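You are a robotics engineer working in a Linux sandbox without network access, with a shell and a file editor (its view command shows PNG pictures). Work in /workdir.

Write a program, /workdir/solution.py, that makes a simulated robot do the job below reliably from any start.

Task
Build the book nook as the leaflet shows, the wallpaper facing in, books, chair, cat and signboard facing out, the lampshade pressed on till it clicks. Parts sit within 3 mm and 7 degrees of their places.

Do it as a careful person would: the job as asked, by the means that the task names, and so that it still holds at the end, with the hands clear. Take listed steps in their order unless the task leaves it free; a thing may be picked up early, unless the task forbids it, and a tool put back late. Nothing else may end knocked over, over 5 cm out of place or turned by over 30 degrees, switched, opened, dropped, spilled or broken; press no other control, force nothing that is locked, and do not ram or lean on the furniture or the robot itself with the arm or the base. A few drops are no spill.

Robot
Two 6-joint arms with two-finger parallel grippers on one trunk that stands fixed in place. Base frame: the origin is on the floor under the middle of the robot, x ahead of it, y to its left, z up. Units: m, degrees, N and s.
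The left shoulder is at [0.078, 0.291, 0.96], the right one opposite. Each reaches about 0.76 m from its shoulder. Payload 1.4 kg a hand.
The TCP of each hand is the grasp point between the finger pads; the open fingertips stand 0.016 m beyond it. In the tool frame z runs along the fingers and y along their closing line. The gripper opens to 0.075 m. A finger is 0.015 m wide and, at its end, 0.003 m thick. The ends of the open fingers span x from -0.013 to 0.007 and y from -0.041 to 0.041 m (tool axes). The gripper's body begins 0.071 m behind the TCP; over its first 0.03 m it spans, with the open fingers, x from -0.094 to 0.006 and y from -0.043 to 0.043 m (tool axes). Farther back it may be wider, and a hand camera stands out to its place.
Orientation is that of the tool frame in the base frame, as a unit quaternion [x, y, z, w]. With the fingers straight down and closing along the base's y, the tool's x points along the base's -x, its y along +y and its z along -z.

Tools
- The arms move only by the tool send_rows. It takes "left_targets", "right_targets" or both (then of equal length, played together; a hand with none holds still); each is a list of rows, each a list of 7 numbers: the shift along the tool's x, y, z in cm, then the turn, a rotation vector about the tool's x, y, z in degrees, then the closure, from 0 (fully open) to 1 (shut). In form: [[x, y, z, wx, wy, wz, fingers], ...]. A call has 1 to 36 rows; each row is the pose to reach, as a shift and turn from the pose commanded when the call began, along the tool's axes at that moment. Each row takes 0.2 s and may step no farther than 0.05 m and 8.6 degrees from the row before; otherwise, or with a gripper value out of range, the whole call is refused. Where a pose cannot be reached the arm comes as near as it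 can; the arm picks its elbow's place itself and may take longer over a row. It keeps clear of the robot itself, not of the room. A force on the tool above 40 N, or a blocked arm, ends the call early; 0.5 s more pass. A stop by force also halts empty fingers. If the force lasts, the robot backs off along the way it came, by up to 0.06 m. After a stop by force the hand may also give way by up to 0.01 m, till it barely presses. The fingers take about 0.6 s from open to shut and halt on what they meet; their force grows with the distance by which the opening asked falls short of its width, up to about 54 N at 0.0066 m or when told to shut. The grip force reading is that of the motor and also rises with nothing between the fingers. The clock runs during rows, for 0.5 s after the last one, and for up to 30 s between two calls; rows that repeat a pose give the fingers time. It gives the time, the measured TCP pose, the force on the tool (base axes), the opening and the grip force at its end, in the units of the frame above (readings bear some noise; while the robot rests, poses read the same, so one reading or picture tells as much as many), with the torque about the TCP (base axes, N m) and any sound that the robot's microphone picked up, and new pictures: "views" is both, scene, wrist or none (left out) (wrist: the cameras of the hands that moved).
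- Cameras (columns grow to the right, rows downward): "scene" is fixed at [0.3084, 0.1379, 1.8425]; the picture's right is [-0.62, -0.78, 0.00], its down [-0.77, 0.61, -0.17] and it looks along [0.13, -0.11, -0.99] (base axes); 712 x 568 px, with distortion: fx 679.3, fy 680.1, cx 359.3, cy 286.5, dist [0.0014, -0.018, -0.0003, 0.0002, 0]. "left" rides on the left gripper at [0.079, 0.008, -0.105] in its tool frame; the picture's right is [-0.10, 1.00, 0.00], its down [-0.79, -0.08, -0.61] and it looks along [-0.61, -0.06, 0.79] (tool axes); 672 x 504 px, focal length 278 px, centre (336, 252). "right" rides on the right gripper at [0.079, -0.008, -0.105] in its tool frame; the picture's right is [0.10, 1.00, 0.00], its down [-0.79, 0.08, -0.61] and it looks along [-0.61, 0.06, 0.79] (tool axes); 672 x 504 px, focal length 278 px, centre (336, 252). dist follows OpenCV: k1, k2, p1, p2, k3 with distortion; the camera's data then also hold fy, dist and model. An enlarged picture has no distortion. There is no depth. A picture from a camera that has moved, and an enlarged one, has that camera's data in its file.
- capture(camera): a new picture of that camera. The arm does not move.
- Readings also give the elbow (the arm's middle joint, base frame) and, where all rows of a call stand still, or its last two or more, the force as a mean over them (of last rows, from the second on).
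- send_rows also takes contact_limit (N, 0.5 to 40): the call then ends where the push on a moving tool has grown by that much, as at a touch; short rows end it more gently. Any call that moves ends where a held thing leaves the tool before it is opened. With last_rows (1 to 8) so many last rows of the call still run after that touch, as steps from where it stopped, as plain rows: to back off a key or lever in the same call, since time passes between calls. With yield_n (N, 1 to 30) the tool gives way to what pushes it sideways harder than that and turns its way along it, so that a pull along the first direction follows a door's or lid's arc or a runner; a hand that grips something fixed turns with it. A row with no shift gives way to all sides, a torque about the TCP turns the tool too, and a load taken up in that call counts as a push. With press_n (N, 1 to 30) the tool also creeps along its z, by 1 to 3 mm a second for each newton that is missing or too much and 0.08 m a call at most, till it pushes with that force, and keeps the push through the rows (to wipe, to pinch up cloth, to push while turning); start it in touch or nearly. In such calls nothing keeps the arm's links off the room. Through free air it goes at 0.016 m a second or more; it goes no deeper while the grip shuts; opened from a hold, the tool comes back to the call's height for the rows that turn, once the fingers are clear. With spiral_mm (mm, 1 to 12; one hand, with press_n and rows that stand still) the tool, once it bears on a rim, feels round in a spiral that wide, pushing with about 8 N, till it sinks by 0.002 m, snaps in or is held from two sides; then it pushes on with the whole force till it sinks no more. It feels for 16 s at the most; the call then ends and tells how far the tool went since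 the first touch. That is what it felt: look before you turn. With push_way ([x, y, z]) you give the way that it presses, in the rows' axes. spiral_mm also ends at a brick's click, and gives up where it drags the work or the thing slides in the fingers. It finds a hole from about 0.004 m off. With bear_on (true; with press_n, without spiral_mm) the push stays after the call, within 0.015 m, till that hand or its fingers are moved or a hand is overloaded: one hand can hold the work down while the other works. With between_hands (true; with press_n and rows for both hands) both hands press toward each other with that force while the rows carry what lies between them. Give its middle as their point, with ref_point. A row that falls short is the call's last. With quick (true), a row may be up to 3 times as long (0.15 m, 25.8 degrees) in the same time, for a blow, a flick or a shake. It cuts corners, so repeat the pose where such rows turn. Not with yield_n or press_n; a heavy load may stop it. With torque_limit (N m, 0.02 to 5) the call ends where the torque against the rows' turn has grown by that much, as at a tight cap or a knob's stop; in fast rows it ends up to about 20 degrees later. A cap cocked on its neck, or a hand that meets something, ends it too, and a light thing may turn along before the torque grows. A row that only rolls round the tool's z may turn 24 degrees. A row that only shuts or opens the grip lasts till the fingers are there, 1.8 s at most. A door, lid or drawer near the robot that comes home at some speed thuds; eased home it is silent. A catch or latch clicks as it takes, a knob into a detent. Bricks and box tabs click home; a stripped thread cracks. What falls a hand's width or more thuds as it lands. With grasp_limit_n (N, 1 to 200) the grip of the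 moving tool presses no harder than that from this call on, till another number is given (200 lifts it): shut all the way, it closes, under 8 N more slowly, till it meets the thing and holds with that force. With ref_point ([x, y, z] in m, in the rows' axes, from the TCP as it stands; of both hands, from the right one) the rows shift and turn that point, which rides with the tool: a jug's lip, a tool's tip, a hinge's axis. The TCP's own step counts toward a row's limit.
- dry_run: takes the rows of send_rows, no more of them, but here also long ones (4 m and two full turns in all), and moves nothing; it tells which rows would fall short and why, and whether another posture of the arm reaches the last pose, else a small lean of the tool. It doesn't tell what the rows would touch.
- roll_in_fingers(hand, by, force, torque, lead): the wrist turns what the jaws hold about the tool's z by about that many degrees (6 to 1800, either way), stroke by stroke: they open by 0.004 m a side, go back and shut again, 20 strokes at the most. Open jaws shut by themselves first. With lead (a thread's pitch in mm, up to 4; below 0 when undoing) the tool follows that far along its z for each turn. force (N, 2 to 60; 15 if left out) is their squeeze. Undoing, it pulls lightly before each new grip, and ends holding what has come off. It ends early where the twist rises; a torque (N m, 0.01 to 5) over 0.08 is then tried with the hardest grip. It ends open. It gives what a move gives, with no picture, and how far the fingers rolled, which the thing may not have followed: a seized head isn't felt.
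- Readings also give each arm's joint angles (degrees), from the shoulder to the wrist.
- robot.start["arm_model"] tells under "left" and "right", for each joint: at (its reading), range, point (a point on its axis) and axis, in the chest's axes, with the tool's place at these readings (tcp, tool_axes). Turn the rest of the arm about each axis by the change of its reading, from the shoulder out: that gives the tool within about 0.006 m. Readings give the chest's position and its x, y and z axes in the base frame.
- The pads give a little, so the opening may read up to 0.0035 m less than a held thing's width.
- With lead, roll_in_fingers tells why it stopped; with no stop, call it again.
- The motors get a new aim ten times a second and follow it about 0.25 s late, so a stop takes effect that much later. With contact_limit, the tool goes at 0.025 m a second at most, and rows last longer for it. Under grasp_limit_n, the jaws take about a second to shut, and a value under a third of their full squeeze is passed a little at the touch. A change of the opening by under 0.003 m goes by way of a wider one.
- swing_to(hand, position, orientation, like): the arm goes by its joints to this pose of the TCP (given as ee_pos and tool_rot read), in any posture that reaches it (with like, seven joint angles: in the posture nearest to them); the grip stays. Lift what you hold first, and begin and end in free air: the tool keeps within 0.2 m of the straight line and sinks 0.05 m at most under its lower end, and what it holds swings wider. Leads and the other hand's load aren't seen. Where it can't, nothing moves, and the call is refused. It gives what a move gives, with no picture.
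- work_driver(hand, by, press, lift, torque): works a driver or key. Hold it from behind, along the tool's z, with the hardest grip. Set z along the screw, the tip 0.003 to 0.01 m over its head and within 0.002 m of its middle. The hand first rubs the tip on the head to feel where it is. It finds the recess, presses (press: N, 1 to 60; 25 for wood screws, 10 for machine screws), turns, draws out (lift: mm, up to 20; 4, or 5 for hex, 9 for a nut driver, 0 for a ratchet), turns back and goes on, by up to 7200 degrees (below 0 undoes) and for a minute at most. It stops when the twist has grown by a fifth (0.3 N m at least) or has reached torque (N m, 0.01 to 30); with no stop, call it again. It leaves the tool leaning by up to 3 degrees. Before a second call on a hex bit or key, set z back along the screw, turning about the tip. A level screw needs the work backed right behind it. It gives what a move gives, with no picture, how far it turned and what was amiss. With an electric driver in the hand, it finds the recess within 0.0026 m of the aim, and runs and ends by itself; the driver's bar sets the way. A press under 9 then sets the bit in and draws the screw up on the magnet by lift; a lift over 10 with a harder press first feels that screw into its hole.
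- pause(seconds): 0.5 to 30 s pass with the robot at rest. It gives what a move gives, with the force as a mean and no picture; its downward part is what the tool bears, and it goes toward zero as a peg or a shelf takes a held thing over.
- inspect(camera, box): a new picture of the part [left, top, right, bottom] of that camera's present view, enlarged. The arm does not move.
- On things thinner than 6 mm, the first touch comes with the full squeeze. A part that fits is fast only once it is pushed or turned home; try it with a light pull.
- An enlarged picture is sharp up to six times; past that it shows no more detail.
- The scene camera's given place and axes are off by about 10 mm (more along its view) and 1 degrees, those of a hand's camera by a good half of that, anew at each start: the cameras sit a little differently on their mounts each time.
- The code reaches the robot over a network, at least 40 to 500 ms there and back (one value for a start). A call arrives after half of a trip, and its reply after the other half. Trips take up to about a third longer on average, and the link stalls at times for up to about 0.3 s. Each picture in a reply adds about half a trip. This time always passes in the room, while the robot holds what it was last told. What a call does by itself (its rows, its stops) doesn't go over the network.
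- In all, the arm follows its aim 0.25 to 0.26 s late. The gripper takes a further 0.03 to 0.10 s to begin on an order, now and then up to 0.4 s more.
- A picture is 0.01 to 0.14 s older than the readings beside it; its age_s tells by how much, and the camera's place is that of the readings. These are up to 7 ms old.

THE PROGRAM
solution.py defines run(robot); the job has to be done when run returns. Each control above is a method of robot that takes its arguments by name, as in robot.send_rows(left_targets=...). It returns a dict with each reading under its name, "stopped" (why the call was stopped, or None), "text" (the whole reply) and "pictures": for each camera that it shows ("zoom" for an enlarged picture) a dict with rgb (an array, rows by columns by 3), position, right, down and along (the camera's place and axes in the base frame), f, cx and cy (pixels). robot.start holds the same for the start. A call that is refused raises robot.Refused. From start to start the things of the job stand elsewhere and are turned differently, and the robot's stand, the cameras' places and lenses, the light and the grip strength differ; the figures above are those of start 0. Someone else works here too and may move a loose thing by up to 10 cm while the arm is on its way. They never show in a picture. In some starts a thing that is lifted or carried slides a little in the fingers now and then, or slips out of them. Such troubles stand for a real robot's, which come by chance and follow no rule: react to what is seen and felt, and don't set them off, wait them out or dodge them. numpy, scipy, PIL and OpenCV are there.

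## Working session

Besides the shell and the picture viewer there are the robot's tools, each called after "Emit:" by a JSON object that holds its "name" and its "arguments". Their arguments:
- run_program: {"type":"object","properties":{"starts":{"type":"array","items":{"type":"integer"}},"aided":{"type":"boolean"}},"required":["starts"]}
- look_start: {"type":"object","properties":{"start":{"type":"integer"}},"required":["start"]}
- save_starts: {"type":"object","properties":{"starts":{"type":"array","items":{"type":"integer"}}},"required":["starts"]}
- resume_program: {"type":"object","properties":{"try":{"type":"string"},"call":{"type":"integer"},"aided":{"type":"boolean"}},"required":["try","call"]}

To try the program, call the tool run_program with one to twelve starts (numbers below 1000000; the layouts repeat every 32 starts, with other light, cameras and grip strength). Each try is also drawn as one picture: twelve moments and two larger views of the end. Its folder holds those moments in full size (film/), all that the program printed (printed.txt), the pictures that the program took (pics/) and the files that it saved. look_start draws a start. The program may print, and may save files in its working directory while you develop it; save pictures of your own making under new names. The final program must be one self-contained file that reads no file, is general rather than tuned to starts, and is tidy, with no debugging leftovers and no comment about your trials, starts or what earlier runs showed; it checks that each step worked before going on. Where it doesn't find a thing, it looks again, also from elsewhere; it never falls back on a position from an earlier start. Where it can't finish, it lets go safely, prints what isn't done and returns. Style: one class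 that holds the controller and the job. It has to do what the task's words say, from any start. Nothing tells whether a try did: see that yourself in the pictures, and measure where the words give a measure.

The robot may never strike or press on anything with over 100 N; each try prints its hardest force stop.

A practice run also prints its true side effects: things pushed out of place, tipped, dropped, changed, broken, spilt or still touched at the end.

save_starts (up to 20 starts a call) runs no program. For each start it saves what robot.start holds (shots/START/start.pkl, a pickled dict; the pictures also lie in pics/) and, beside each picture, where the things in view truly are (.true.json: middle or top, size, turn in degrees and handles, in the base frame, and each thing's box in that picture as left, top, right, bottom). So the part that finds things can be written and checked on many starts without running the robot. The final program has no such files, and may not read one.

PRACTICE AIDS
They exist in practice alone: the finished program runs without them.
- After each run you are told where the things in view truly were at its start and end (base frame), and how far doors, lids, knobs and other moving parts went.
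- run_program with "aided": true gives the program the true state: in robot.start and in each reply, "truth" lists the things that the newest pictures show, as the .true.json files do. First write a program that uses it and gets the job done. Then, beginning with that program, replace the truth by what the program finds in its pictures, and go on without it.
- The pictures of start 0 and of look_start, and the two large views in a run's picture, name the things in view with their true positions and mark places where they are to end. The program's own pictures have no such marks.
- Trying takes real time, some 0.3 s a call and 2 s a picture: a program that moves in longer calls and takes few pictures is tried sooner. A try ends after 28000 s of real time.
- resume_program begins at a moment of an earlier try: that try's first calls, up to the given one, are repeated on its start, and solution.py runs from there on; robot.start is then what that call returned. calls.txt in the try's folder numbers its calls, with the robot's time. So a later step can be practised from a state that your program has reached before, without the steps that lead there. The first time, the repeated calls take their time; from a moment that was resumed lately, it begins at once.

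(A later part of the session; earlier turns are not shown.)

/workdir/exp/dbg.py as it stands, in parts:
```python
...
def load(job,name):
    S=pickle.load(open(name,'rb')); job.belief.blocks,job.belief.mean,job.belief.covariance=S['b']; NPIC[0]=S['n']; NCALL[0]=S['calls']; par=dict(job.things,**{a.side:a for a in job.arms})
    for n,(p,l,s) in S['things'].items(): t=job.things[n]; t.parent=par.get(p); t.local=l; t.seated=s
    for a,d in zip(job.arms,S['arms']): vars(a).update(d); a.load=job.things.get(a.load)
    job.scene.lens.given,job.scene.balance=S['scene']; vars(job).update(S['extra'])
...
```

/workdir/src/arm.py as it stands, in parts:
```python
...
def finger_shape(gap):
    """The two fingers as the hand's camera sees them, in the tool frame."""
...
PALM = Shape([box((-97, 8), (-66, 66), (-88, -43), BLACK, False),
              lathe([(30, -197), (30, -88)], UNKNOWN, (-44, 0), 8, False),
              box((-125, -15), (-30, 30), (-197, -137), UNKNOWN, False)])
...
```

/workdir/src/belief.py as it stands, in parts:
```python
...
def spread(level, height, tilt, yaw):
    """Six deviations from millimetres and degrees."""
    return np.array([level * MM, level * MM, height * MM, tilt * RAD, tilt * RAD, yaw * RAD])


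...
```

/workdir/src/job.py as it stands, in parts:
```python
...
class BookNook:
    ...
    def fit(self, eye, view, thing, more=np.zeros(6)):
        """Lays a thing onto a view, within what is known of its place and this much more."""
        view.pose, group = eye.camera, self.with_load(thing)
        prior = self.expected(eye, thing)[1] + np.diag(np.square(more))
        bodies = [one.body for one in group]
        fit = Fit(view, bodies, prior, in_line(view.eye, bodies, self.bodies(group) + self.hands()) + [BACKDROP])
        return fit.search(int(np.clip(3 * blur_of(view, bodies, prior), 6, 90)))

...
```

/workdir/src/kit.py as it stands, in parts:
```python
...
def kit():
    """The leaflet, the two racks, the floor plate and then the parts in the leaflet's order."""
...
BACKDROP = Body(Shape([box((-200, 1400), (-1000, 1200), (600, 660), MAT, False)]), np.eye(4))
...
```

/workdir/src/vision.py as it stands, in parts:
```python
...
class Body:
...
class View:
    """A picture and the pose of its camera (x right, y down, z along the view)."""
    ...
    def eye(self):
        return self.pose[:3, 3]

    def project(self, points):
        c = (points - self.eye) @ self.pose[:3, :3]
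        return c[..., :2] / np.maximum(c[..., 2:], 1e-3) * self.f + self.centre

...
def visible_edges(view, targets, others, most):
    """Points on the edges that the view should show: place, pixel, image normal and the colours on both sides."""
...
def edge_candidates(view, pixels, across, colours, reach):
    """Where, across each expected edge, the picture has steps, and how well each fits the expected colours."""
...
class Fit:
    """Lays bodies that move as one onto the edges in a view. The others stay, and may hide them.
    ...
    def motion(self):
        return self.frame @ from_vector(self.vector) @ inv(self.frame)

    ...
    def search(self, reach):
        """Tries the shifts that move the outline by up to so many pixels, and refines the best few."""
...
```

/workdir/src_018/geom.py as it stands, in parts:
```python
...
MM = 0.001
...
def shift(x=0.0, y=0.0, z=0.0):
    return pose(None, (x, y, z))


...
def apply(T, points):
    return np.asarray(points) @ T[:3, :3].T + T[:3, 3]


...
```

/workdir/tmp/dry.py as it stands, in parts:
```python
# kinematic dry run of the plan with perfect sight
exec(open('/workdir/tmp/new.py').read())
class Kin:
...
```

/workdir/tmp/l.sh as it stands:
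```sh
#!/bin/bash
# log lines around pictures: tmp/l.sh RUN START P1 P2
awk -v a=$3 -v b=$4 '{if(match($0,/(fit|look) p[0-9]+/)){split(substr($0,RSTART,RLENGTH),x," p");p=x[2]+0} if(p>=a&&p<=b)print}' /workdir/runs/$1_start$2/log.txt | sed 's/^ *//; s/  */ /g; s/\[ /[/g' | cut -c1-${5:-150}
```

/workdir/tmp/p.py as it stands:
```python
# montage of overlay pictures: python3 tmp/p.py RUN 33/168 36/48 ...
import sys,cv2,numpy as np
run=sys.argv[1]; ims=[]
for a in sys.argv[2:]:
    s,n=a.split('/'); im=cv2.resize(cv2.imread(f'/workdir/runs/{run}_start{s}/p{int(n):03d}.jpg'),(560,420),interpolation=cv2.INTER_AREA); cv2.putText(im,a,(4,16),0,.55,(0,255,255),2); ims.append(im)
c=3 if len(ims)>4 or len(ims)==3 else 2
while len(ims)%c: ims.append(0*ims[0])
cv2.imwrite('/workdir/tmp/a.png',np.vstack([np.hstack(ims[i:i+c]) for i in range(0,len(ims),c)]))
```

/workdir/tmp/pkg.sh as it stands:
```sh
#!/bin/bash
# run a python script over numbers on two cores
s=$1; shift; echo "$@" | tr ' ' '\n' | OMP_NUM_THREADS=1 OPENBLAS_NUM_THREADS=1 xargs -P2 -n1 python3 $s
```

```bash
cd /workdir; python3 tmp/sum.py 025; grep -n "window wall lean" -A45 runs/025_start38/log.txt | sed 's/^[0-9]*[-:] *//; s/  */ /g; s/\[ /[/g' | cut -c1-200 | head -80
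```

```text
33 slide wall@54 | !wall rack is not where it was c69 p42 | slide wall@73 | !wall rack is not where it was c75 p45 | slide wall@79 | stow back | slide floor@112 | stow front | railing:3 | cat:9 | !wall rack is not where it was c212 p91 | !wall rack is not where it was c218 p94 | !wall rack is not where it was c224 p97
36 !railing is out of reach c51 p33 | !railing is out of reach c52 p34 | !railing is out of reach c53 p35 | END t118 c53 p35 cpu61 ['raili
38 slide wall@54 | stow front | stow back | slide floor@109 | railing:3 | cat:3 | !wall rack is not where it was c166 p77 | !left arm stopped: out of reach c183 p84 | !left arm stopped: out of reach c184 p84 | stow window | END t441 c194 p86 cpu95 ['wind
43 slide wall@52 | stow front | stow back | slide floor@100 | railing:4 | cat:4 | !left arm stopped: out of reach c178 p80 | !left arm stopped: out of reach c179 p80 | !left arm stopped: out of reach c180 p80 | stow window | !window wall is not where it was c188 p82 | END t360 c188 p82 cpu75 ['wind
> take left window wall lean 22.5 head 0 skew 0 [572.3 410.2 754.9 7.8] t363 c164 cpu84
fit p77 l wall rack 0.50 n393 d [-0.7 0.1 -1.7 0.3 0.1 -0.1] sd [1.4 1.8 1.3 0.2 0.2 0.3] 0.2s
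fit p77 l wall rack 0.51 n387 d [-0.7 0.1 -1.7 0.3 0.1 -0.1] sd [5.2 5.3 1.3 0.2 0.2 4. ] 0.4s
!! TROUBLE the wall rack is not where it was t370 c166 p77
> review t373 c167 cpu85
fit p79 s wall rack 0.76 n425 d [-0.2 0.2 -0.4 0.1 0.2 -1.4] sd [5.5 6.5 0.6 0.1 0.1 3.8] 0.2s
fit p79 s wall rack 0.23 n476 d [20. 1.1 -0. 0. -0. -1. ] sd [6.5 5.5 0.6 0.1 0.1 3.8] 0.3s
fit p79 s wall rack 0.62 n433 d [0.5 0. -0.1 -0.1 -0.2 -1.2] sd [5.5 6.5 0.6 0.1 0.1 3.8] 0.2s
fit p79 s wall rack 0.17 n527 d [-19.9 2.9 -0.1 -0. -0. -0.8] sd [6.5 5.5 0.6 0.1 0.1 3.8] 0.3s
recognise wall rack 1.24 [576.8 365.9 755. 7.5]
fit p79 s wall rack 0.76 n426 d [0.14 0.31 -0.41 0.06 0.19 -0. ] sd [5.5 6.6 0.6 0.1 0.1 3.8] 0.3s
> explore [] t379 c170 cpu91
> take left window wall lean 15 head 0 skew 0 [571.4 407.6 755. 7.5] t379 c170 cpu91
fit p80 l wall rack 0.56 n407 d [-0.6 3. -1.9 0.4 0.3 0.2] sd [1.3 1.5 1.3 0.2 0.2 0.2] 0.2s
fit p80 l wall rack 0.56 n408 d [-0.6 3. -2. 0.3 0.4 0.2] sd [5.2 5.2 1.3 0.2 0.2 4. ] 0.4s
fit p80 l window wall 0.99 n94 d [0.8 -0. -0.2 0.1 -0.1 0.1] sd [0.5 0.4 0.4 0.5 0.5 0.3] 0.1s
fit p81 l window wall 1.00 n69 d [-0.6 0.4 -0.5 0. 0.1 0.1] sd [1.3 1.1 1.2 0.2 0.2 0.2] 0.1s
fit p82 l window wall 0.96 n65 d [0.37 0.2 0.09 -0.05 -0.36 0.27] sd [1.2 1. 1.1 0.9 1.2 0.9] 0.2s
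> mount window wall gap 4.1 in hand [-2. 0.2 -117.9 -0. 14.7 0.3] t400 c177 cpu93
fit p83 l floor 0.89 n433 d [0.8 -1.3 0.4 -0.1 -0.1 -0.1] sd [1.2 1.4 0.9 0.2 0.1 0.2] 0.2s
fit p83 l window wall 0.90 n51 d [-0.09 -0.15 -0.05 -0.06 0.03 0.07] sd [0.3 0.2 0.9 0.2 0.3 0.2] 0.1s
look p83 window wall before [1.5 16.7 25.2 -0.2 -0. 0. ] after [1. 17.4 25.2 -0.2 0.1 0. ]
fit p84 l floor 0.87 n443 d [-1.6 -2.6 1. -0.3 0.1 0.2] sd [0.8 1.3 1. 0.2 0.1 0.2] 0.2s
fit p84 l window wall 0.88 n59 d [-0. 0.02 -0.03 0.04 0.01 -0.02] sd [0.3 0.2 0.9 0.2 0.3 0.2] 0.1s
look p84 window wall before [0.6 -1.7 9.5 -6.2 -0. -0.1] after [1.5 0.6 9.5 -5.8 -0.2 -0.3]
call 183 None ['left hand out of reach, approached as far as the arm can: row 3 (row 3: joint 4 at its end (1 is at the shoulder); short by 0.006 m and 1.0 degrees)']
!! TROUBLE the left arm stopped: out of reach t416 c183 p84
call 184 None ['left hand out of reach, approached as far as the arm can: row 3 (row 3: joint 4 at its end (1 is at the shoulder); short by 0.008 m and 0.0 degrees)']
!! TROUBLE the left arm stopped: out of reach t417 c184 p84
> set_down [370. -50. 749. 90.] 198 t417 c184 cpu94
fit p85 l window wall 0.91 n73 d [0.03 -0.09 -0.03 -0.05 -0.02 -0.05] sd [0.3 0.2 0.9 0.2 0.3 0.2] 0.1s
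> let_go t427 c189 cpu95
fit p86 l window wall 1.00 n95 d [-0.1 -1.1 2.2 -0.4 -0.4 -0.2] sd [2.5 2.6 1.3 0.2 0.2 2. ] 0.1s
END t441 c194 p86 cpu95 ['window wall', 'picture wall', 'clock wall', 'back beam', 'front beam', 'signboard']
```

```bash
cd /workdir && python3 tmp/p.py 025 38/77 38/80 38/84 33/42 33/45 33/91; tmp/l.sh 025 33 34 48 130
```

```text
fit p34 s floor 0.97 n495 d [-0.7 -0.5 -0.7 0.1 -0.1 0. ] sd [3. 3. 0.6 0.1 0.1 1. ] 0.2s
> review t113 c53 cpu38
> explore [] t113 c54 cpu39
get_to_know ok
left offsets [0.8 0.1 -0.4 2.4 -0.2 -1.3] sag [0.1 3.1 3.2] backlash [-0.11 0.01 0.04] eye [-1.9 -3.4 4.8 -0.2 0.1 -0.2] lag [0. 0
right offsets [0.4 0.2 -0.9 1.6 0.3 -0.7] sag [0.2 1.7 2.7] backlash [-0.04 -0.03 -0.05] eye [2.4 2. -9.2 -0.3 -0.2 -0.1] lag [-0.
> slide wall rack [607.8 223.7 754.9 -91.3] [587.8 253.7 754.9 -136.3] t113 c54 cpu48
> take left clock wall lean 47 head 180 skew -26 [565.8 224.7 754.9 -91.3] t113 c54 cpu49
fit p37 l wall rack 0.93 n384 d [-3.4 0.2 -1.1 -0.1 0.4 -0. ] sd [1.7 1.6 1.7 0.3 0.2 0.2] 0.3s
fit p37 l clock wall 0.95 n455 d [0.14 -0.11 0.2 0.05 0.07 -0.08] sd [0.5 0.4 0.3 0.5 0.5 0.3] 0.1s
fit p38 l clock wall 0.93 n386 d [-1.4 -0.1 -0.5 -0. 0.1 0.1] sd [1.7 1.3 1.2 0.3 0.2 0.2] 0.2s
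fit p39 l clock wall 0.91 n86 d [0.4 0.9 -0. 0.6 0.1 -0.2] sd [1.8 1.3 2. 1.7 1.3 1.7] 0.2s
fit p39 l clock wall 0.91 n95 d [0.4 -0.5 -1.2 0.5 -1.6 -5.1] sd [1.8 1.3 2. 1.7 1.3 1.7] 0.2s
fit p39 l clock wall 0.12 n398 d [-0.6 -0. 0.2 -1.4 0.3 -1.2] sd [1.8 1.3 2. 1.7 1.3 1.7] 0.2s
fit p39 l clock wall 0.11 n425 d [-1.3 -0.3 0.2 1.8 -0. 1.3] sd [1.8 1.3 2. 1.7 1.3 1.7] 0.2s
fit p39 l clock wall 0.12 n411 d [0.4 0.6 0.4 -2.6 1.5 -3.5] sd [1.8 1.3 2. 1.7 1.3 1.7] 0.3s
fit p40 l wall rack 0.68 n450 d [-2. 0.4 -4. 1.6 0.4 0.9] sd [2.9 3. 1.5 1.8 1.8 2.3] 0.4s
fit p40 l wall rack 0.68 n457 d [-2. 0.4 -6.9 1.5 0.4 0.9] sd [15.3 15.3 1.5 4.4 4.4 8.3] 0.5s
fit p40 l clock wall 0.93 n101 d [1.2 0.4 -1. 0.3 -1.1 0.5] sd [1.8 1.3 2. 1.7 1.3 1.7] 0.1s
fit p41 l wall rack 0.52 n454 d [0.7 0.4 0.1 1.3 0.8 -0.3] sd [2. 2. 1. 1.5 1.5 2. ] 0.4s
fit p41 l wall rack 0.38 n457 d [-2.5 0.9 -2. 0.3 -0.7 1.2] sd [15.1 15.1 1. 4.3 4.3 8.2] 0.6s
> let_go t144 c66 cpu54
fit p42 l wall rack 0.41 n440 d [-0.5 0.8 -0.6 -0.3 0.1 0. ] sd [2.7 3. 1.6 0.2 0.2 2. ] 0.4s
fit p42 l wall rack 0.34 n438 d [2.3 -2.1 1.2 -0.1 0.1 -0.1] sd [5.7 5.8 1.6 0.2 0.2 4.5] 0.5s
!! TROUBLE the wall rack is not where it was t149 c69 p42
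> review t152 c70 cpu55
fit p44 s wall rack 0.19 n406 d [0.3 -3.6 -0. 0. -0. 1.4] sd [5.2 6.2 0.6 0.1 0.1 3.8] 0.2s
fit p44 s wall rack 0.64 n408 d [-23.9 -0. -1.1 -0. -0.2 1.5] sd [6.2 5.2 0.6 0.1 0.1 3.8] 0.2s
fit p44 s wall rack 0.12 n423 d [-0.8 3.5 -0. -0. 0. 1.4] sd [5.2 6.2 0.6 0.1 0.1 3.8] 0.2s
fit p44 s wall rack 0.62 n408 d [24. 0. -1.2 0.1 0.1 1.4] sd [6.2 5.2 0.6 0.1 0.1 3.8] 0.2s
recognise wall rack 1.24 [594.7 233.2 755. -137.3]
fit p44 s wall rack 0.63 n408 d [-0.7 -0.1 -1.1 -0. -0.2 -0. ] sd [6.2 5.2 0.6 0.1 0.1 3.8] 0.3s
> explore [] t158 c73 cpu60
> slide wall rack [594.8 233.3 754.9 -137.3] [587.8 253.7 754.9 -136.3] t158 c73 cpu60
> take left clock wall lean 22.5 head 180 skew 0 [566.3 264.2 754.9 -137.3] t158 c73 cpu60
fit p45 l wall rack 0.48 n449 d [-1.6 -1. -1.7 -0.3 0.1 -0.2] sd [1.5 1.5 1.5 0.2 0.2 0.2] 0.2s
fit p45 l wall rack 0.49 n456 d [-1.3 -1. -1.3 -0.1 -0. -0.5] sd [5.2 5.2 1.5 0.2 0.2 4. ] 0.3s
!! TROUBLE the wall rack is not where it was t170 c75 p45
> review t172 c76 cpu61
fit p47 s wall rack 0.19 n403 d [1.7 -1.6 -0.2 -0. -0. -0.6] sd [5.2 6.2 0.6 0.1 0.1 3.8] 0.3s
fit p47 s wall rack 0.64 n408 d [-21.8 -0.8 -0.9 -0. -0.1 -0.5] sd [6.2 5.2 0.6 0.1 0.1 3.8] 0.3s
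fit p47 s wall rack 0.14 n427 d [9.3 1.4 0. -0. 0. -0.4] sd [5.2 6.2 0.6 0.1 0.1 3.8] 0.2s
fit p47 s wall rack 0.62 n414 d [21.9 0.8 -1.1 0. 0.1 -0.6] sd [6.2 5.2 0.6 0.1 0.1 3.8] 0.3s
recognise wall rack 1.24 [594.7 233.2 755. -137.3]
fit p47 s wall rack 0.64 n407 d [-0.6 -0.1 -0.9 -0. -0.1 0. ] sd [6.2 5.2 0.6 0.1 0.1 3.8] 0.3s
> explore [] t178 c79 cpu66
> slide wall rack [594.8 233.4 754.9 -137.3] [587.8 253.7 754.9 -136.3] t178 c79 cpu66
> take left clock wall lean 15 head 180 skew 0 [566.4 264.2 754.9 -137.3] t178 c79 cpu66
fit p48 l wall rack 0.60 n466 d [-1.5 -1.6 -1.7 -0.2 -0.1 -0.1] sd [1.6 1.5 1.5 0.2 0.2 0.3] 0.2s
fit p48 l wall rack 0.60 n461 d [-1.5 -1.5 -1.8 -0.3 -0.1 -0.1] sd [5.2 5.2 1.5 0.2 0.2 4. ] 0.4s
fit p48 l clock wall 0.32 n192 d [-0.2 0.2 -0.2 1.7 -1.5 -0.7] sd [0.5 0.4 0.4 1. 1. 0.3] 0.2s
```

View /workdir/tmp/a.png

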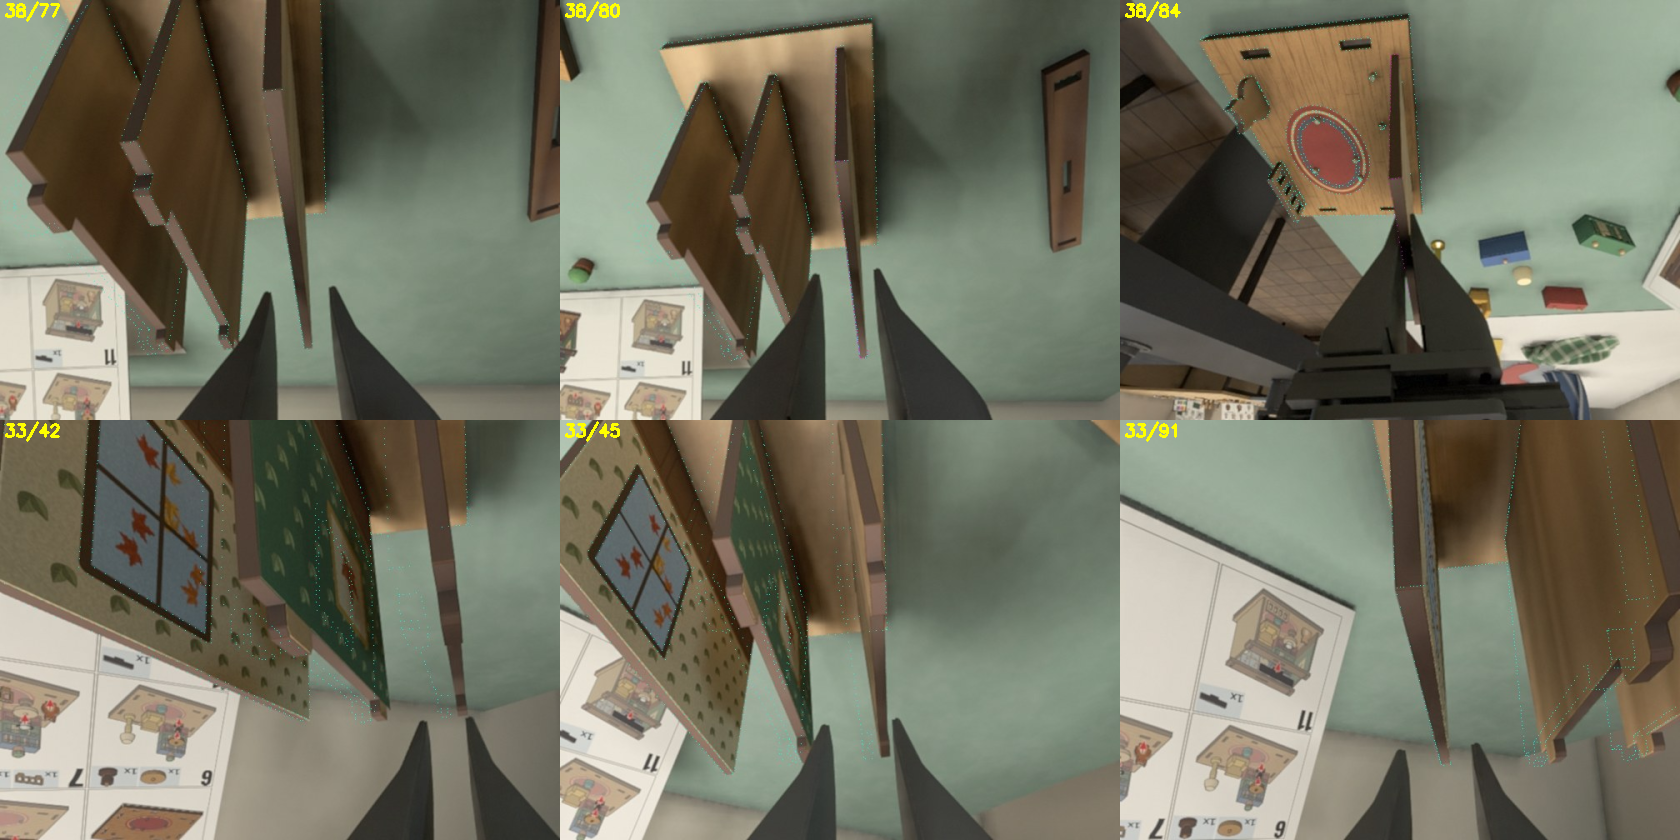

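```bash
cd /workdir && grep -n "reach_costs\|reach_table\|RISE" src/*.py | cut -c1-170; tmp/l.sh 025 33 78 90 140 | grep -v "^fit.*floor"
```

```text
src/arm.py:5:SHOULDER, UPPER, FOREARM, FOREARM_RISE, WRIST = 0.02, 0.264, 0.245, 0.06, 0.0737
src/arm.py:68:        out = SHOULDER + UPPER * s[0] + FOREARM * s[1] - FOREARM_RISE * c[1] + WRIST * s[2]
src/arm.py:69:        up = UPPER * c[0] + FOREARM * c[1] + FOREARM_RISE * s[1] + WRIST * c[2]
src/arm.py:84:        lower = math.hypot(FOREARM, FOREARM_RISE)
src/arm.py:87:        elbow = bend + math.atan2(FOREARM_RISE, FOREARM)
src/arm.py:97:        elbow = wrist + 1.6 * (FOREARM * np.sin(fore) - FOREARM_RISE * np.cos(fore))
src/job.py:10:RISE, SLACK = 28 * MM, 5 * MM
src/job.py:411:            costs += [reach_costs(arm, tools, RISE) for arm in self.arms]
src/job.py:428:    def reach_table(self, kind, places, some):
src/job.py:433:            costs[:, first:first + 100, some] = [reach_costs(arm, tools, RISE) for arm in self.arms]
src/job.py:463:                  + self.reach_table(handle.kind, berths @ handle.relative, handle.kind.costs < np.inf))
src/job.py:474:        slides = self.hold_costs(self.floor, here, self.bodies([self.floor]))[:, None] + self.reach_table(kind, sites, kind.coarse)
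src/job.py:485:                takes = (self.reach_table(kind, places @ part.relative, kind.coarse) + costs[:, None] / 2).min(1)
src/job.py:489:            puts = kind.by_family(self.reach_table(kind, sites @ kind.seat, kind.coarse)
src/job.py:503:            takes = kind.by_family(self.reach_table(kind, berths @ wall.relative, kind.coarse) + kind.costs / 2)
src/job.py:547:        table = kind.by_family(self.reach_table(kind, spots, kind.coarse))
src/job.py:558:        costs = reach_costs(arm, tools, RISE) + extra
src/job.py:713:        costs += [reach_costs(arm, there @ handle.kind.holds, RISE) for arm in self.arms]
src/room.py:184:def reach_costs(arm, tools, rise):
fit p78 r small rack 0.87 n340 d [-3.8 -0.6 3.2 0.1 0.8 0.1] sd [1.4 1.6 1.9 0.3 0.2 0.2] 0.1s
fit p78 r cat 0.85 n81 d [0.12 -0.11 -0.25 -0.13 -0.4 0.02] sd [0.5 0.4 0.3 0.5 0.5 0.3] 0.1s
fit p79 r cat 0.84 n74 d [0.1 -0.3 -0.8 0. -0.3 0.1] sd [1.1 1.1 1.5 0.3 0.4 0.3] 0.1s
fit p80 r cat 0.60 n92 d [-0.7 0. 3.5 -0. -1.8 0.3] sd [1.1 1.2 1.4 0.9 1.2 0.9] 0.1s
fit p80 r cat 0.42 n121 d [-1.8 0. 3.5 -0.7 10.6 0.1] sd [2.7 2.8 2.8 6.1 6.1 3.1] 0.2s
> mount cat gap 4.2 in hand [-12.8 0. -26.1 -66. 0. -167.5] t374 c180 cpu89
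fit p81 r cat 0.63 n51 d [-0.3 0.1 2.8 0.1 -1. -0.1] sd [1.1 1.2 1.4 0.9 1.2 0.9] 0.1s
fit p81 r cat 0.59 n64 d [0.7 0. 3. 0.2 -3.1 1. ] sd [2.7 2.8 2.8 6.1 6.1 3.1] 0.1s
look p81 cat before [1.5 1.6 23.5 0. 2.7 0.1] after [0.7 1.6 25.2 0.2 1.8 0.3]
fit p82 r cat 0.58 n56 d [-0.21 -0.1 0.1 -0.35 0.33 0.27] sd [0.6 0.2 0.3 0.4 0.8 0.7] 0.1s
fit p82 r cat 0.55 n67 d [2.3 0. 1.7 -1. 3.6 0.1] sd [2.6 2.5 2.5 6. 6. 3.1] 0.2s
look p82 cat before [0.4 0.9 12. 5.3 0.6 -0.3] after [-0.4 0.5 11.6 5. 1. 0.1]
fit p83 r cat 0.43 n56 d [-0.05 -0.01 -0. 0.12 -0.14 0.07] sd [0.5 0.2 0.2 0.3 0.6 0.5] 0.1s
fit p83 r cat 0.47 n39 d [-4.9 5. 6.8 -1.1 7.7 -1.7] sd [2.6 2.5 2.5 6. 6. 3. ] 0.1s
look p83 cat before [-4.2 0.4 9.6 0.2 1. -0.3] after [-3.9 -1. 9. 0.2 1.1 -0.1]
fit p84 r cat 0.54 n58 d [-0.07 0.04 0.02 -0.29 0.06 -0.06] sd [0.5 0.2 0.3 0.4 0.6 0.6] 0.1s
fit p84 r cat 0.55 n70 d [3.5 0.1 2.1 -0.6 5.3 0.7] sd [2.6 2.5 2.5 6. 6. 3.1] 0.2s
look p84 cat before [0.5 0.1 13.9 5.4 0.7 -0.1] after [-0.7 0. 13.7 5.4 0.8 -0.1]
fit p85 r cat 0.40 n51 d [-0.07 -0. 0.02 0.22 -0.15 0.05] sd [0.5 0.2 0.3 0.4 0.6 0.6] 0.1s
fit p85 r cat 0.44 n51 d [-3.4 4.4 7.7 1.5 7.7 1.7] sd [2.6 2.5 2.5 6. 6. 3.1] 0.1s
look p85 cat before [-3.5 0.1 9.8 0.1 0.9 -0.2] after [-3.5 -0.9 9.1 0.1 0.9 -0.1]
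fit p86 r cat 0.57 n57 d [-0.38 -0.02 -0.01 -0.28 0.1 0.14] sd [0.5 0.3 0.3 0.5 0.7 0.6] 0.1s
fit p86 r cat 0.65 n61 d [-1.8 0. 1.8 -0.8 8.6 -0.6] sd [2.6 2.5 2.5 6. 6. 3.1] 0.1s
look p86 cat before [0.2 1.3 12.8 5.9 0.5 0.1] after [-0.8 1.2 12.4 5.7 0.6 0.2]
fit p87 r cat 0.48 n54 d [0.07 0.04 -0.06 0.32 -0.05 -0.08] sd [0.5 0.2 0.2 0.3 0.6 0.5] 0.1s
fit p87 r cat 0.30 n34 d [-0.9 5. 1.2 -2.3 2.2 1.1] sd [2.5 2.5 2.5 6. 6. 3. ] 0.2s
look p87 cat before [-3.2 -3.4 9.9 -0.7 1. 0.3] after [-3.3 -4.4 9.2 -0.7 1. 0.3]
fit p88 r cat 0.63 n58 d [-0.27 -0.01 -0.02 -0.13 0.16 -0.01] sd [0.5 0.2 0.2 0.4 0.6 0.5] 0.1s
fit p88 r cat 0.63 n53 d [-3.4 0.1 0.8 -0.3 0.7 -1.7] sd [2.5 2.5 2.5 6. 6. 3. ] 0.2s
look p88 cat before [2.3 1.6 13.1 5.6 0.7 -0.1] after [0.9 1.6 13.1 5.5 0.9 -0.1]
fit p89 r cat 0.38 n41 d [-0.21 -0.1 -0.05 0.24 -0.19 0.02] sd [0.4 0.2 0.2 0.3 0.5 0.4] 0.1s
fit p89 r cat 0.43 n36 d [-1.1 3.1 -0.1 -5.4 -1.3 -0.1] sd [2.5 2.5 2.5 6. 6. 3. ] 0.1s
look p89 cat before [2.4 0.4 0.1 0.2 -0.2 0.1] after [2.1 -0.2 0.2 0.1 -0.2 0.1]
> let_go t428 c205 cpu97
fit p90 r cat 0.96 n68 d [-0.2 -0.32 0.01 -0.23 -0.19 -0.21] sd [0.5 0.5 0.3 0.5 0.5 0.9] 0.1s
APPROVE p90 cat True [-0.15 -0.29 0.01 -0.19 -0.19 -0.2 ]
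> take left window wall lean 43 head 180 skew 0 [622.7 206.4 755. -137.4] t432 c208 cpu98
```

```bash
cd /workdir && python3 tmp/p.py 025 33/79 33/80 33/81 33/83 33/89 33/90
```

```text
(no output)
```

View /workdir/tmp/a.png

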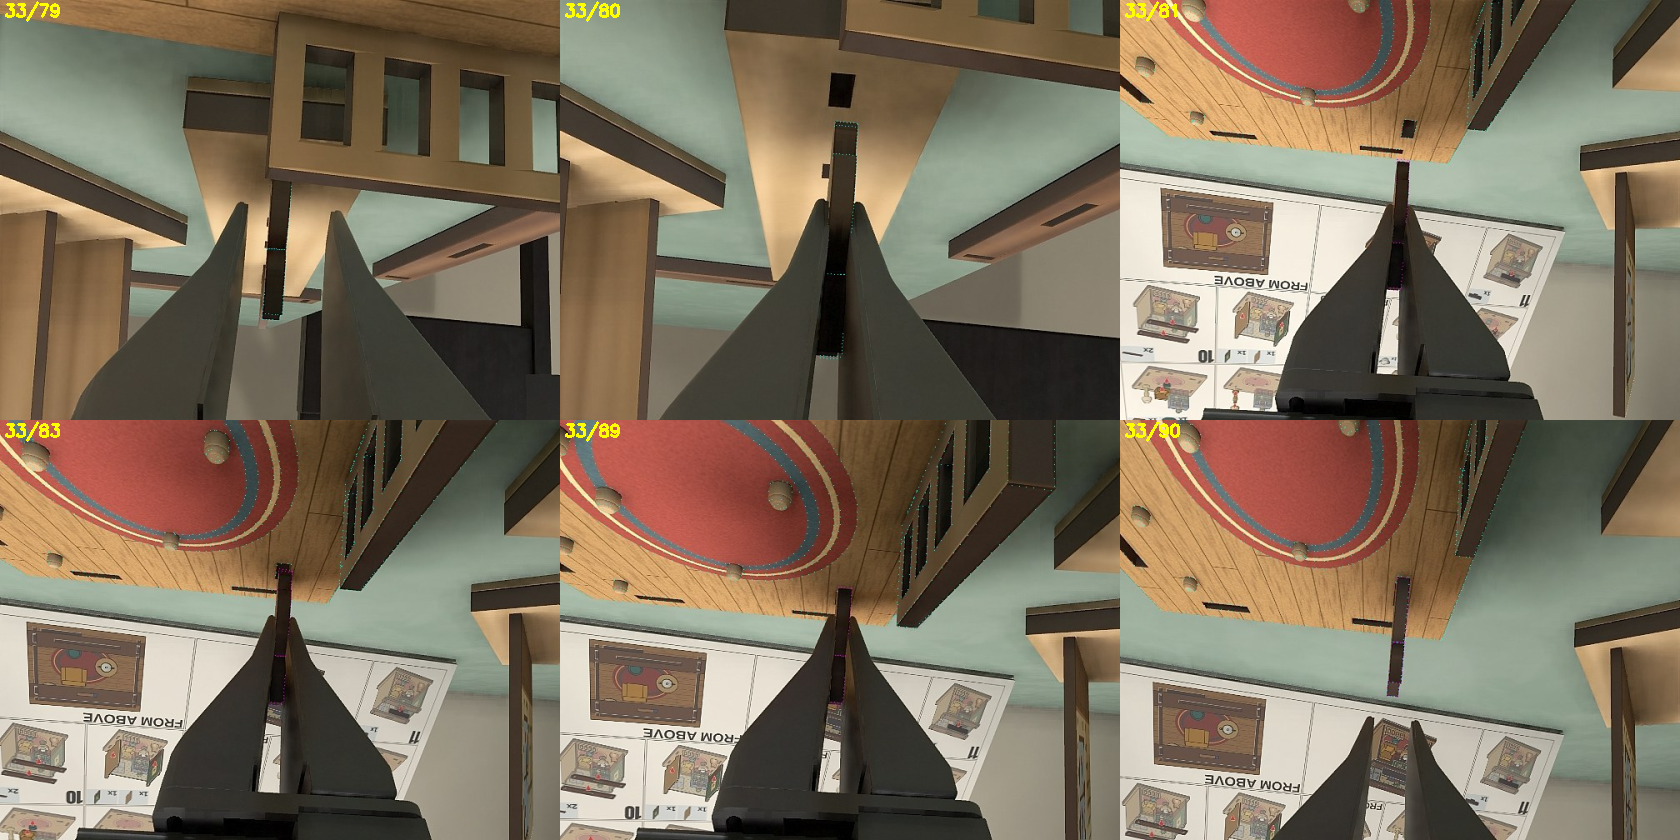

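```bash
cd /workdir && ls runs/018_start33/pics | head -5; ls runs/018_start33/pics | wc -l; cat runs/018_start33/pics/$(ls runs/018_start33/pics | grep zoom.json | head -1); cat tmp/sd.py; python3 - <<'EOF'
import pickle
f=open('/workdir/runs/018_start33/fits.pkl','rb'); 
for i in range(3):
    d=pickle.load(f); print({k:(v if k in('n','call','name','eye','held','support') else '') for k,v in d.items()})
EOF
```

```text
000_left.json
000_left.png
000_right.json
000_right.png
000_scene.json
344
{"position": [0.1499, -0.2774, 1.7491], "right": [0.4213, -0.9069, 0.0], "down": [-0.8075, -0.3751, -0.4553], "along": [0.4129, 0.1918, -0.8903], "f": 742.3, "cx": 359.3, "cy": 287.7, "age_s": 0.113}import pickle,glob,numpy as np,cv2
np.set_printoptions(precision=2,suppress=True,linewidth=170)
def rd(p):
    f=open(p,'rb'); out=[]
    while True:
        try: out.append(pickle.load(f))
        except Exception: return out
if __name__=='__main__':
  rows=[]
  for st in (33,38,43):
    S=rd(f'/workdir/runs/018_start{st}/sends.pkl')
    for side in('left','right'):
        L=[s for s in S if s['side']==side and s['by'] in('go','follow','let_go','take','lift','line_up','mount','move')and len(s['aims'])>2]
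        ims=[]
        for j in range(6):
            im=np.full((170,270,3),255,np.uint8); cv2.line(im,(0,85),(270,85),(200,200,200)); cv2.line(im,(135,0),(135,170),(200,200,200))
            for y in(-1,-.5,.5,1): cv2.line(im,(0,int(85-y*60)),(270,int(85-y*60)),(235,235,235))
            for s in L:
                d=np.degrees(s['q'][j]-s['q0'][j]); r=np.degrees(s['aims'][-1][j]-s['q'][j])
                c=(0,0,255) if s['by']=='follow' else (255,0,0)
                cv2.circle(im,(int(135+np.clip(np.sign(d)*np.sqrt(abs(d))*55,-133,133)),int(85-r*60)),1,c,-1)
            cv2.putText(im,f'{st}{side[0]} J{j+1}',(2,12),0,.4,(0,0,0)); ims.append(im)
        rows.append(np.hstack(ims))
  cv2.imwrite('/workdir/tmp/a.png',np.vstack(rows))
{'n': 2, 'call': 6, 'name': 'floor', 'eye': 'scene', 'cam': '', 'pose': '', 'held': False, 'support': 0.9856109555547904, 'balance': '', 'hand': '', 'others': ''}
{'n': 3, 'call': 7, 'name': 'wall rack', 'eye': 'scene', 'cam': '', 'pose': '', 'held': False, 'support': 0.9555907489971919, 'balance': '', 'hand': '', 'others': ''}
{'n': 5, 'call': 9, 'name': 'leaflet', 'eye': 'scene', 'cam': '', 'pose': '', 'held': False, 'support': 0.4786713406439762, 'balance': '', 'hand': '', 'others': ''}
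```

```bash
cd /workdir && ls runs/018_start33/pics | sed -n 7,12p; cat > tmp/bench.py <<'EOF'
exec(open('/workdir/tmp/new.py').read()); from sd import rd
K={k.name:k for k in kit()}
def pic(d,n):
    f=sorted(glob.glob(f'{d}/pics/*_zoom.json'))[n-1]; p=json.load(open(f)); p['rgb']=cv2.imread(f[:-4]+'png')[:,:,::-1]; return p
def detail(fit):
    view=fit.view; bodies=[Body(b.shape,fit.motion@b.pose) for b in fit.bodies]
    points,pixels,across,colours=visible_edges(view,bodies,fit.others,500)
    if len(points)<25: return None
    off,w=edge_candidates(view,pixels,across,colours,4); m=(w*np.exp(-.5*off**2)).max(1)
    return m,colours
out=[]; rng=np.random.default_rng(0)
for d in sys.argv[1:]:
    for f in rd(d+'/fits.pkl'):
        if f['name'] in('floor','wall rack','small rack','leaflet'): continue
        v=View(pic(d,f['n']),f['cam'],f['balance']); others=[Body(K[n].shape,T) for n,T in f['others']]+[BACKDROP]
        if f['hand']: others+=[Body(finger_shape(f['hand'][1]),f['hand'][0]),Body(PALM,f['hand'][0])]
        sh=K[f['name']].shape; right=detail(Fit(v,[Body(sh,f['pose'])],np.eye(6),others))
        a=rng.uniform(0,6.3); T=shift(*rng.uniform(8,14)*MM*np.array([math.cos(a),math.sin(a)]))@f['pose']
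        w=Fit(v,[Body(sh,T)],np.diag(spread(2,.5,1,2)**2),others).search(25); px=np.abs(v.project(apply(w.motion@T,sh.corners))-v.project(apply(f['pose'],sh.corners))).mean()
        out.append(dict(name=f['name'],held=f['held'],eye=f['eye'],right=right,wrong=detail(w) if px>6 else None,d=d,n=f['n']))
pickle.dump(out,open(f'/workdir/tmp/bench_{sys.argv[1][-11:]}.pkl','wb'))
EOF
time (tmp/pkg.sh tmp/bench.py runs/018_start33 runs/018_start38 runs/018_start43 runs/018_start32 runs/025_start33 runs/025_start43 runs/018_start41 runs/018_start36)
```

```text
007_zoom.json
007_zoom.png
008_zoom.json
008_zoom.png
009_zoom.json
009_zoom.png
real	1m13.087s
user	2m22.026s
sys	0m1.414s
```

```bash
cd /workdir && cat > tmp/t.py <<'EOF'
import pickle,glob,numpy as np
B=[b for f in glob.glob('/workdir/tmp/bench_*.pkl') for b in pickle.load(open(f,'rb'))]
def sup(det,k,floor,unk,sat):
    m,c=det; con=np.linalg.norm(c[0]-c[1],axis=1)/(c.mean((0,2))+40); w=np.where(np.isnan(con),unk,np.maximum(con**2/(con**2+k*k),floor)) if k else np.ones(len(m))
    return (w*np.minimum(m/sat,1)).sum()/w.sum()
for v in [(0,0,0,.25),(.25,.25,.7,.25),(.3,.1,.7,.25),(.4,.1,.5,.25),(.3,.1,.7,.18),(.3,.1,.7,.35)]:
    R=np.array([sup(b['right'],*v) for b in B if b['right']]); W=np.array([sup(b['wrong'],*v) for b in B if b['wrong']])
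    print(v,len(R),len(W),'right',np.percentile(R,[1,5,10,25,50]).round(2),'wrong',np.percentile(W,[50,75,90,95,99]).round(2),'auc %.4f'%(R[:,None]>W).mean())
v=(.3,.1,.7,.25)
for n in dict.fromkeys(b['name'] for b in B):
    s=n.ljust(13)
    for held in(False,True):
      for vv in((0,0,0,.25),v):
        R=[sup(b['right'],*vv) for b in B if b['right'] and b['name']==n and b['held']==held]; W=[sup(b['wrong'],*vv) for b in B if b['wrong'] and b['name']==n and b['held']==held]
        s+=f' | {len(R):3d} {np.percentile(R,10):.2f} {np.median(R):.2f} w{np.percentile(W,90):.2f}' if R and W else ' |'+' '*20
    print(s)
EOF
python3 tmp/t.py
```

```text
(0, 0, 0, 0.25) 597 407 right [0.46 0.59 0.64 0.74 0.83] wrong [0.25 0.4  0.56 0.65 0.77] auc 0.9817
(0.25, 0.25, 0.7, 0.25) 597 407 right [0.51 0.64 0.68 0.76 0.85] wrong [0.24 0.41 0.57 0.65 0.83] auc 0.9839
(0.3, 0.1, 0.7, 0.25) 597 407 right [0.52 0.65 0.69 0.77 0.86] wrong [0.24 0.41 0.58 0.66 0.84] auc 0.9844
(0.4, 0.1, 0.5, 0.25) 597 407 right [0.52 0.65 0.69 0.77 0.86] wrong [0.24 0.4  0.57 0.66 0.84] auc 0.9844
(0.3, 0.1, 0.7, 0.18) 597 407 right [0.58 0.71 0.75 0.82 0.9 ] wrong [0.27 0.45 0.62 0.73 0.87] auc 0.9852
(0.3, 0.1, 0.7, 0.35) 597 407 right [0.45 0.54 0.6  0.69 0.79] wrong [0.2  0.35 0.5  0.59 0.77] auc 0.9813
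back beam     |  24 0.82 0.92 w0.76 |  24 0.83 0.92 w0.76 |   7 0.82 0.85 w0.63 |   7 0.83 0.86 w0.62
front beam    |  23 0.77 0.89 w0.66 |  23 0.78 0.90 w0.67 |   7 0.77 0.84 w0.50 |   7 0.77 0.85 w0.49
armchair      |  28 0.78 0.91 w0.42 |  28 0.83 0.93 w0.40 |  11 0.77 0.80 w0.55 |  11 0.80 0.83 w0.58
blue shelf    |  42 0.75 0.90 w0.51 |  42 0.77 0.93 w0.50 |  14 0.67 0.79 w0.40 |  14 0.75 0.81 w0.36
green shelf   |  41 0.74 0.87 w0.56 |  41 0.75 0.89 w0.50 |  39 0.74 0.77 w0.64 |  39 0.74 0.78 w0.61
red shelf     |  68 0.68 0.83 w0.53 |  68 0.68 0.85 w0.50 |  20 0.68 0.76 w0.34 |  20 0.67 0.79 w0.33
table disc    |  21 0.71 0.86 w0.42 |  21 0.72 0.87 w0.49 |  10 0.70 0.82 w0.35 |  10 0.83 0.88 w0.33
lampshade     |  17 0.77 0.97 w0.13 |  17 0.74 0.95 w0.15 |  12 0.73 0.78 w0.32 |  12 0.74 0.82 w0.30
teapot        |  23 0.41 0.57 w0.21 |  23 0.46 0.65 w0.23 |   7 0.51 0.56 w0.22 |   7 0.64 0.70 w0.23
footstool     |  14 0.74 0.97 w0.32 |  14 0.70 0.97 w0.22 |   7 0.61 0.65 w0.17 |   7 0.70 0.82 w0.26
pot plant     |  16 0.63 0.82 w0.11 |  16 0.71 0.90 w0.09 |  18 0.56 0.66 w0.25 |  18 0.66 0.77 w0.17
lamp stand    |  26 0.70 0.83 w0.35 |  26 0.81 0.89 w0.38 |  14 0.60 0.70 w0.21 |  14 0.65 0.74 w0.24
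table leg     |  20 0.63 0.78 w0.23 |  20 0.64 0.86 w0.23 |                     |                    
clock wall    |  17 0.81 0.86 w0.60 |  17 0.88 0.93 w0.67 |   8 0.88 0.92 w0.80 |   8 0.93 0.94 w0.85
railing       |   9 0.77 0.84 w0.66 |   9 0.77 0.87 w0.68 |  14 0.68 0.73 w0.63 |  14 0.65 0.76 w0.67
cat           |   9 0.71 0.84 w0.34 |   9 0.81 0.90 w0.40 |   5 0.55 0.61 w0.44 |   5 0.61 0.68 w0.39
window wall   |   2 0.89 0.90 w0.76 |   2 0.88 0.89 w0.79 |   4 0.81 0.90 w0.73 |   4 0.80 0.90 w0.81
```

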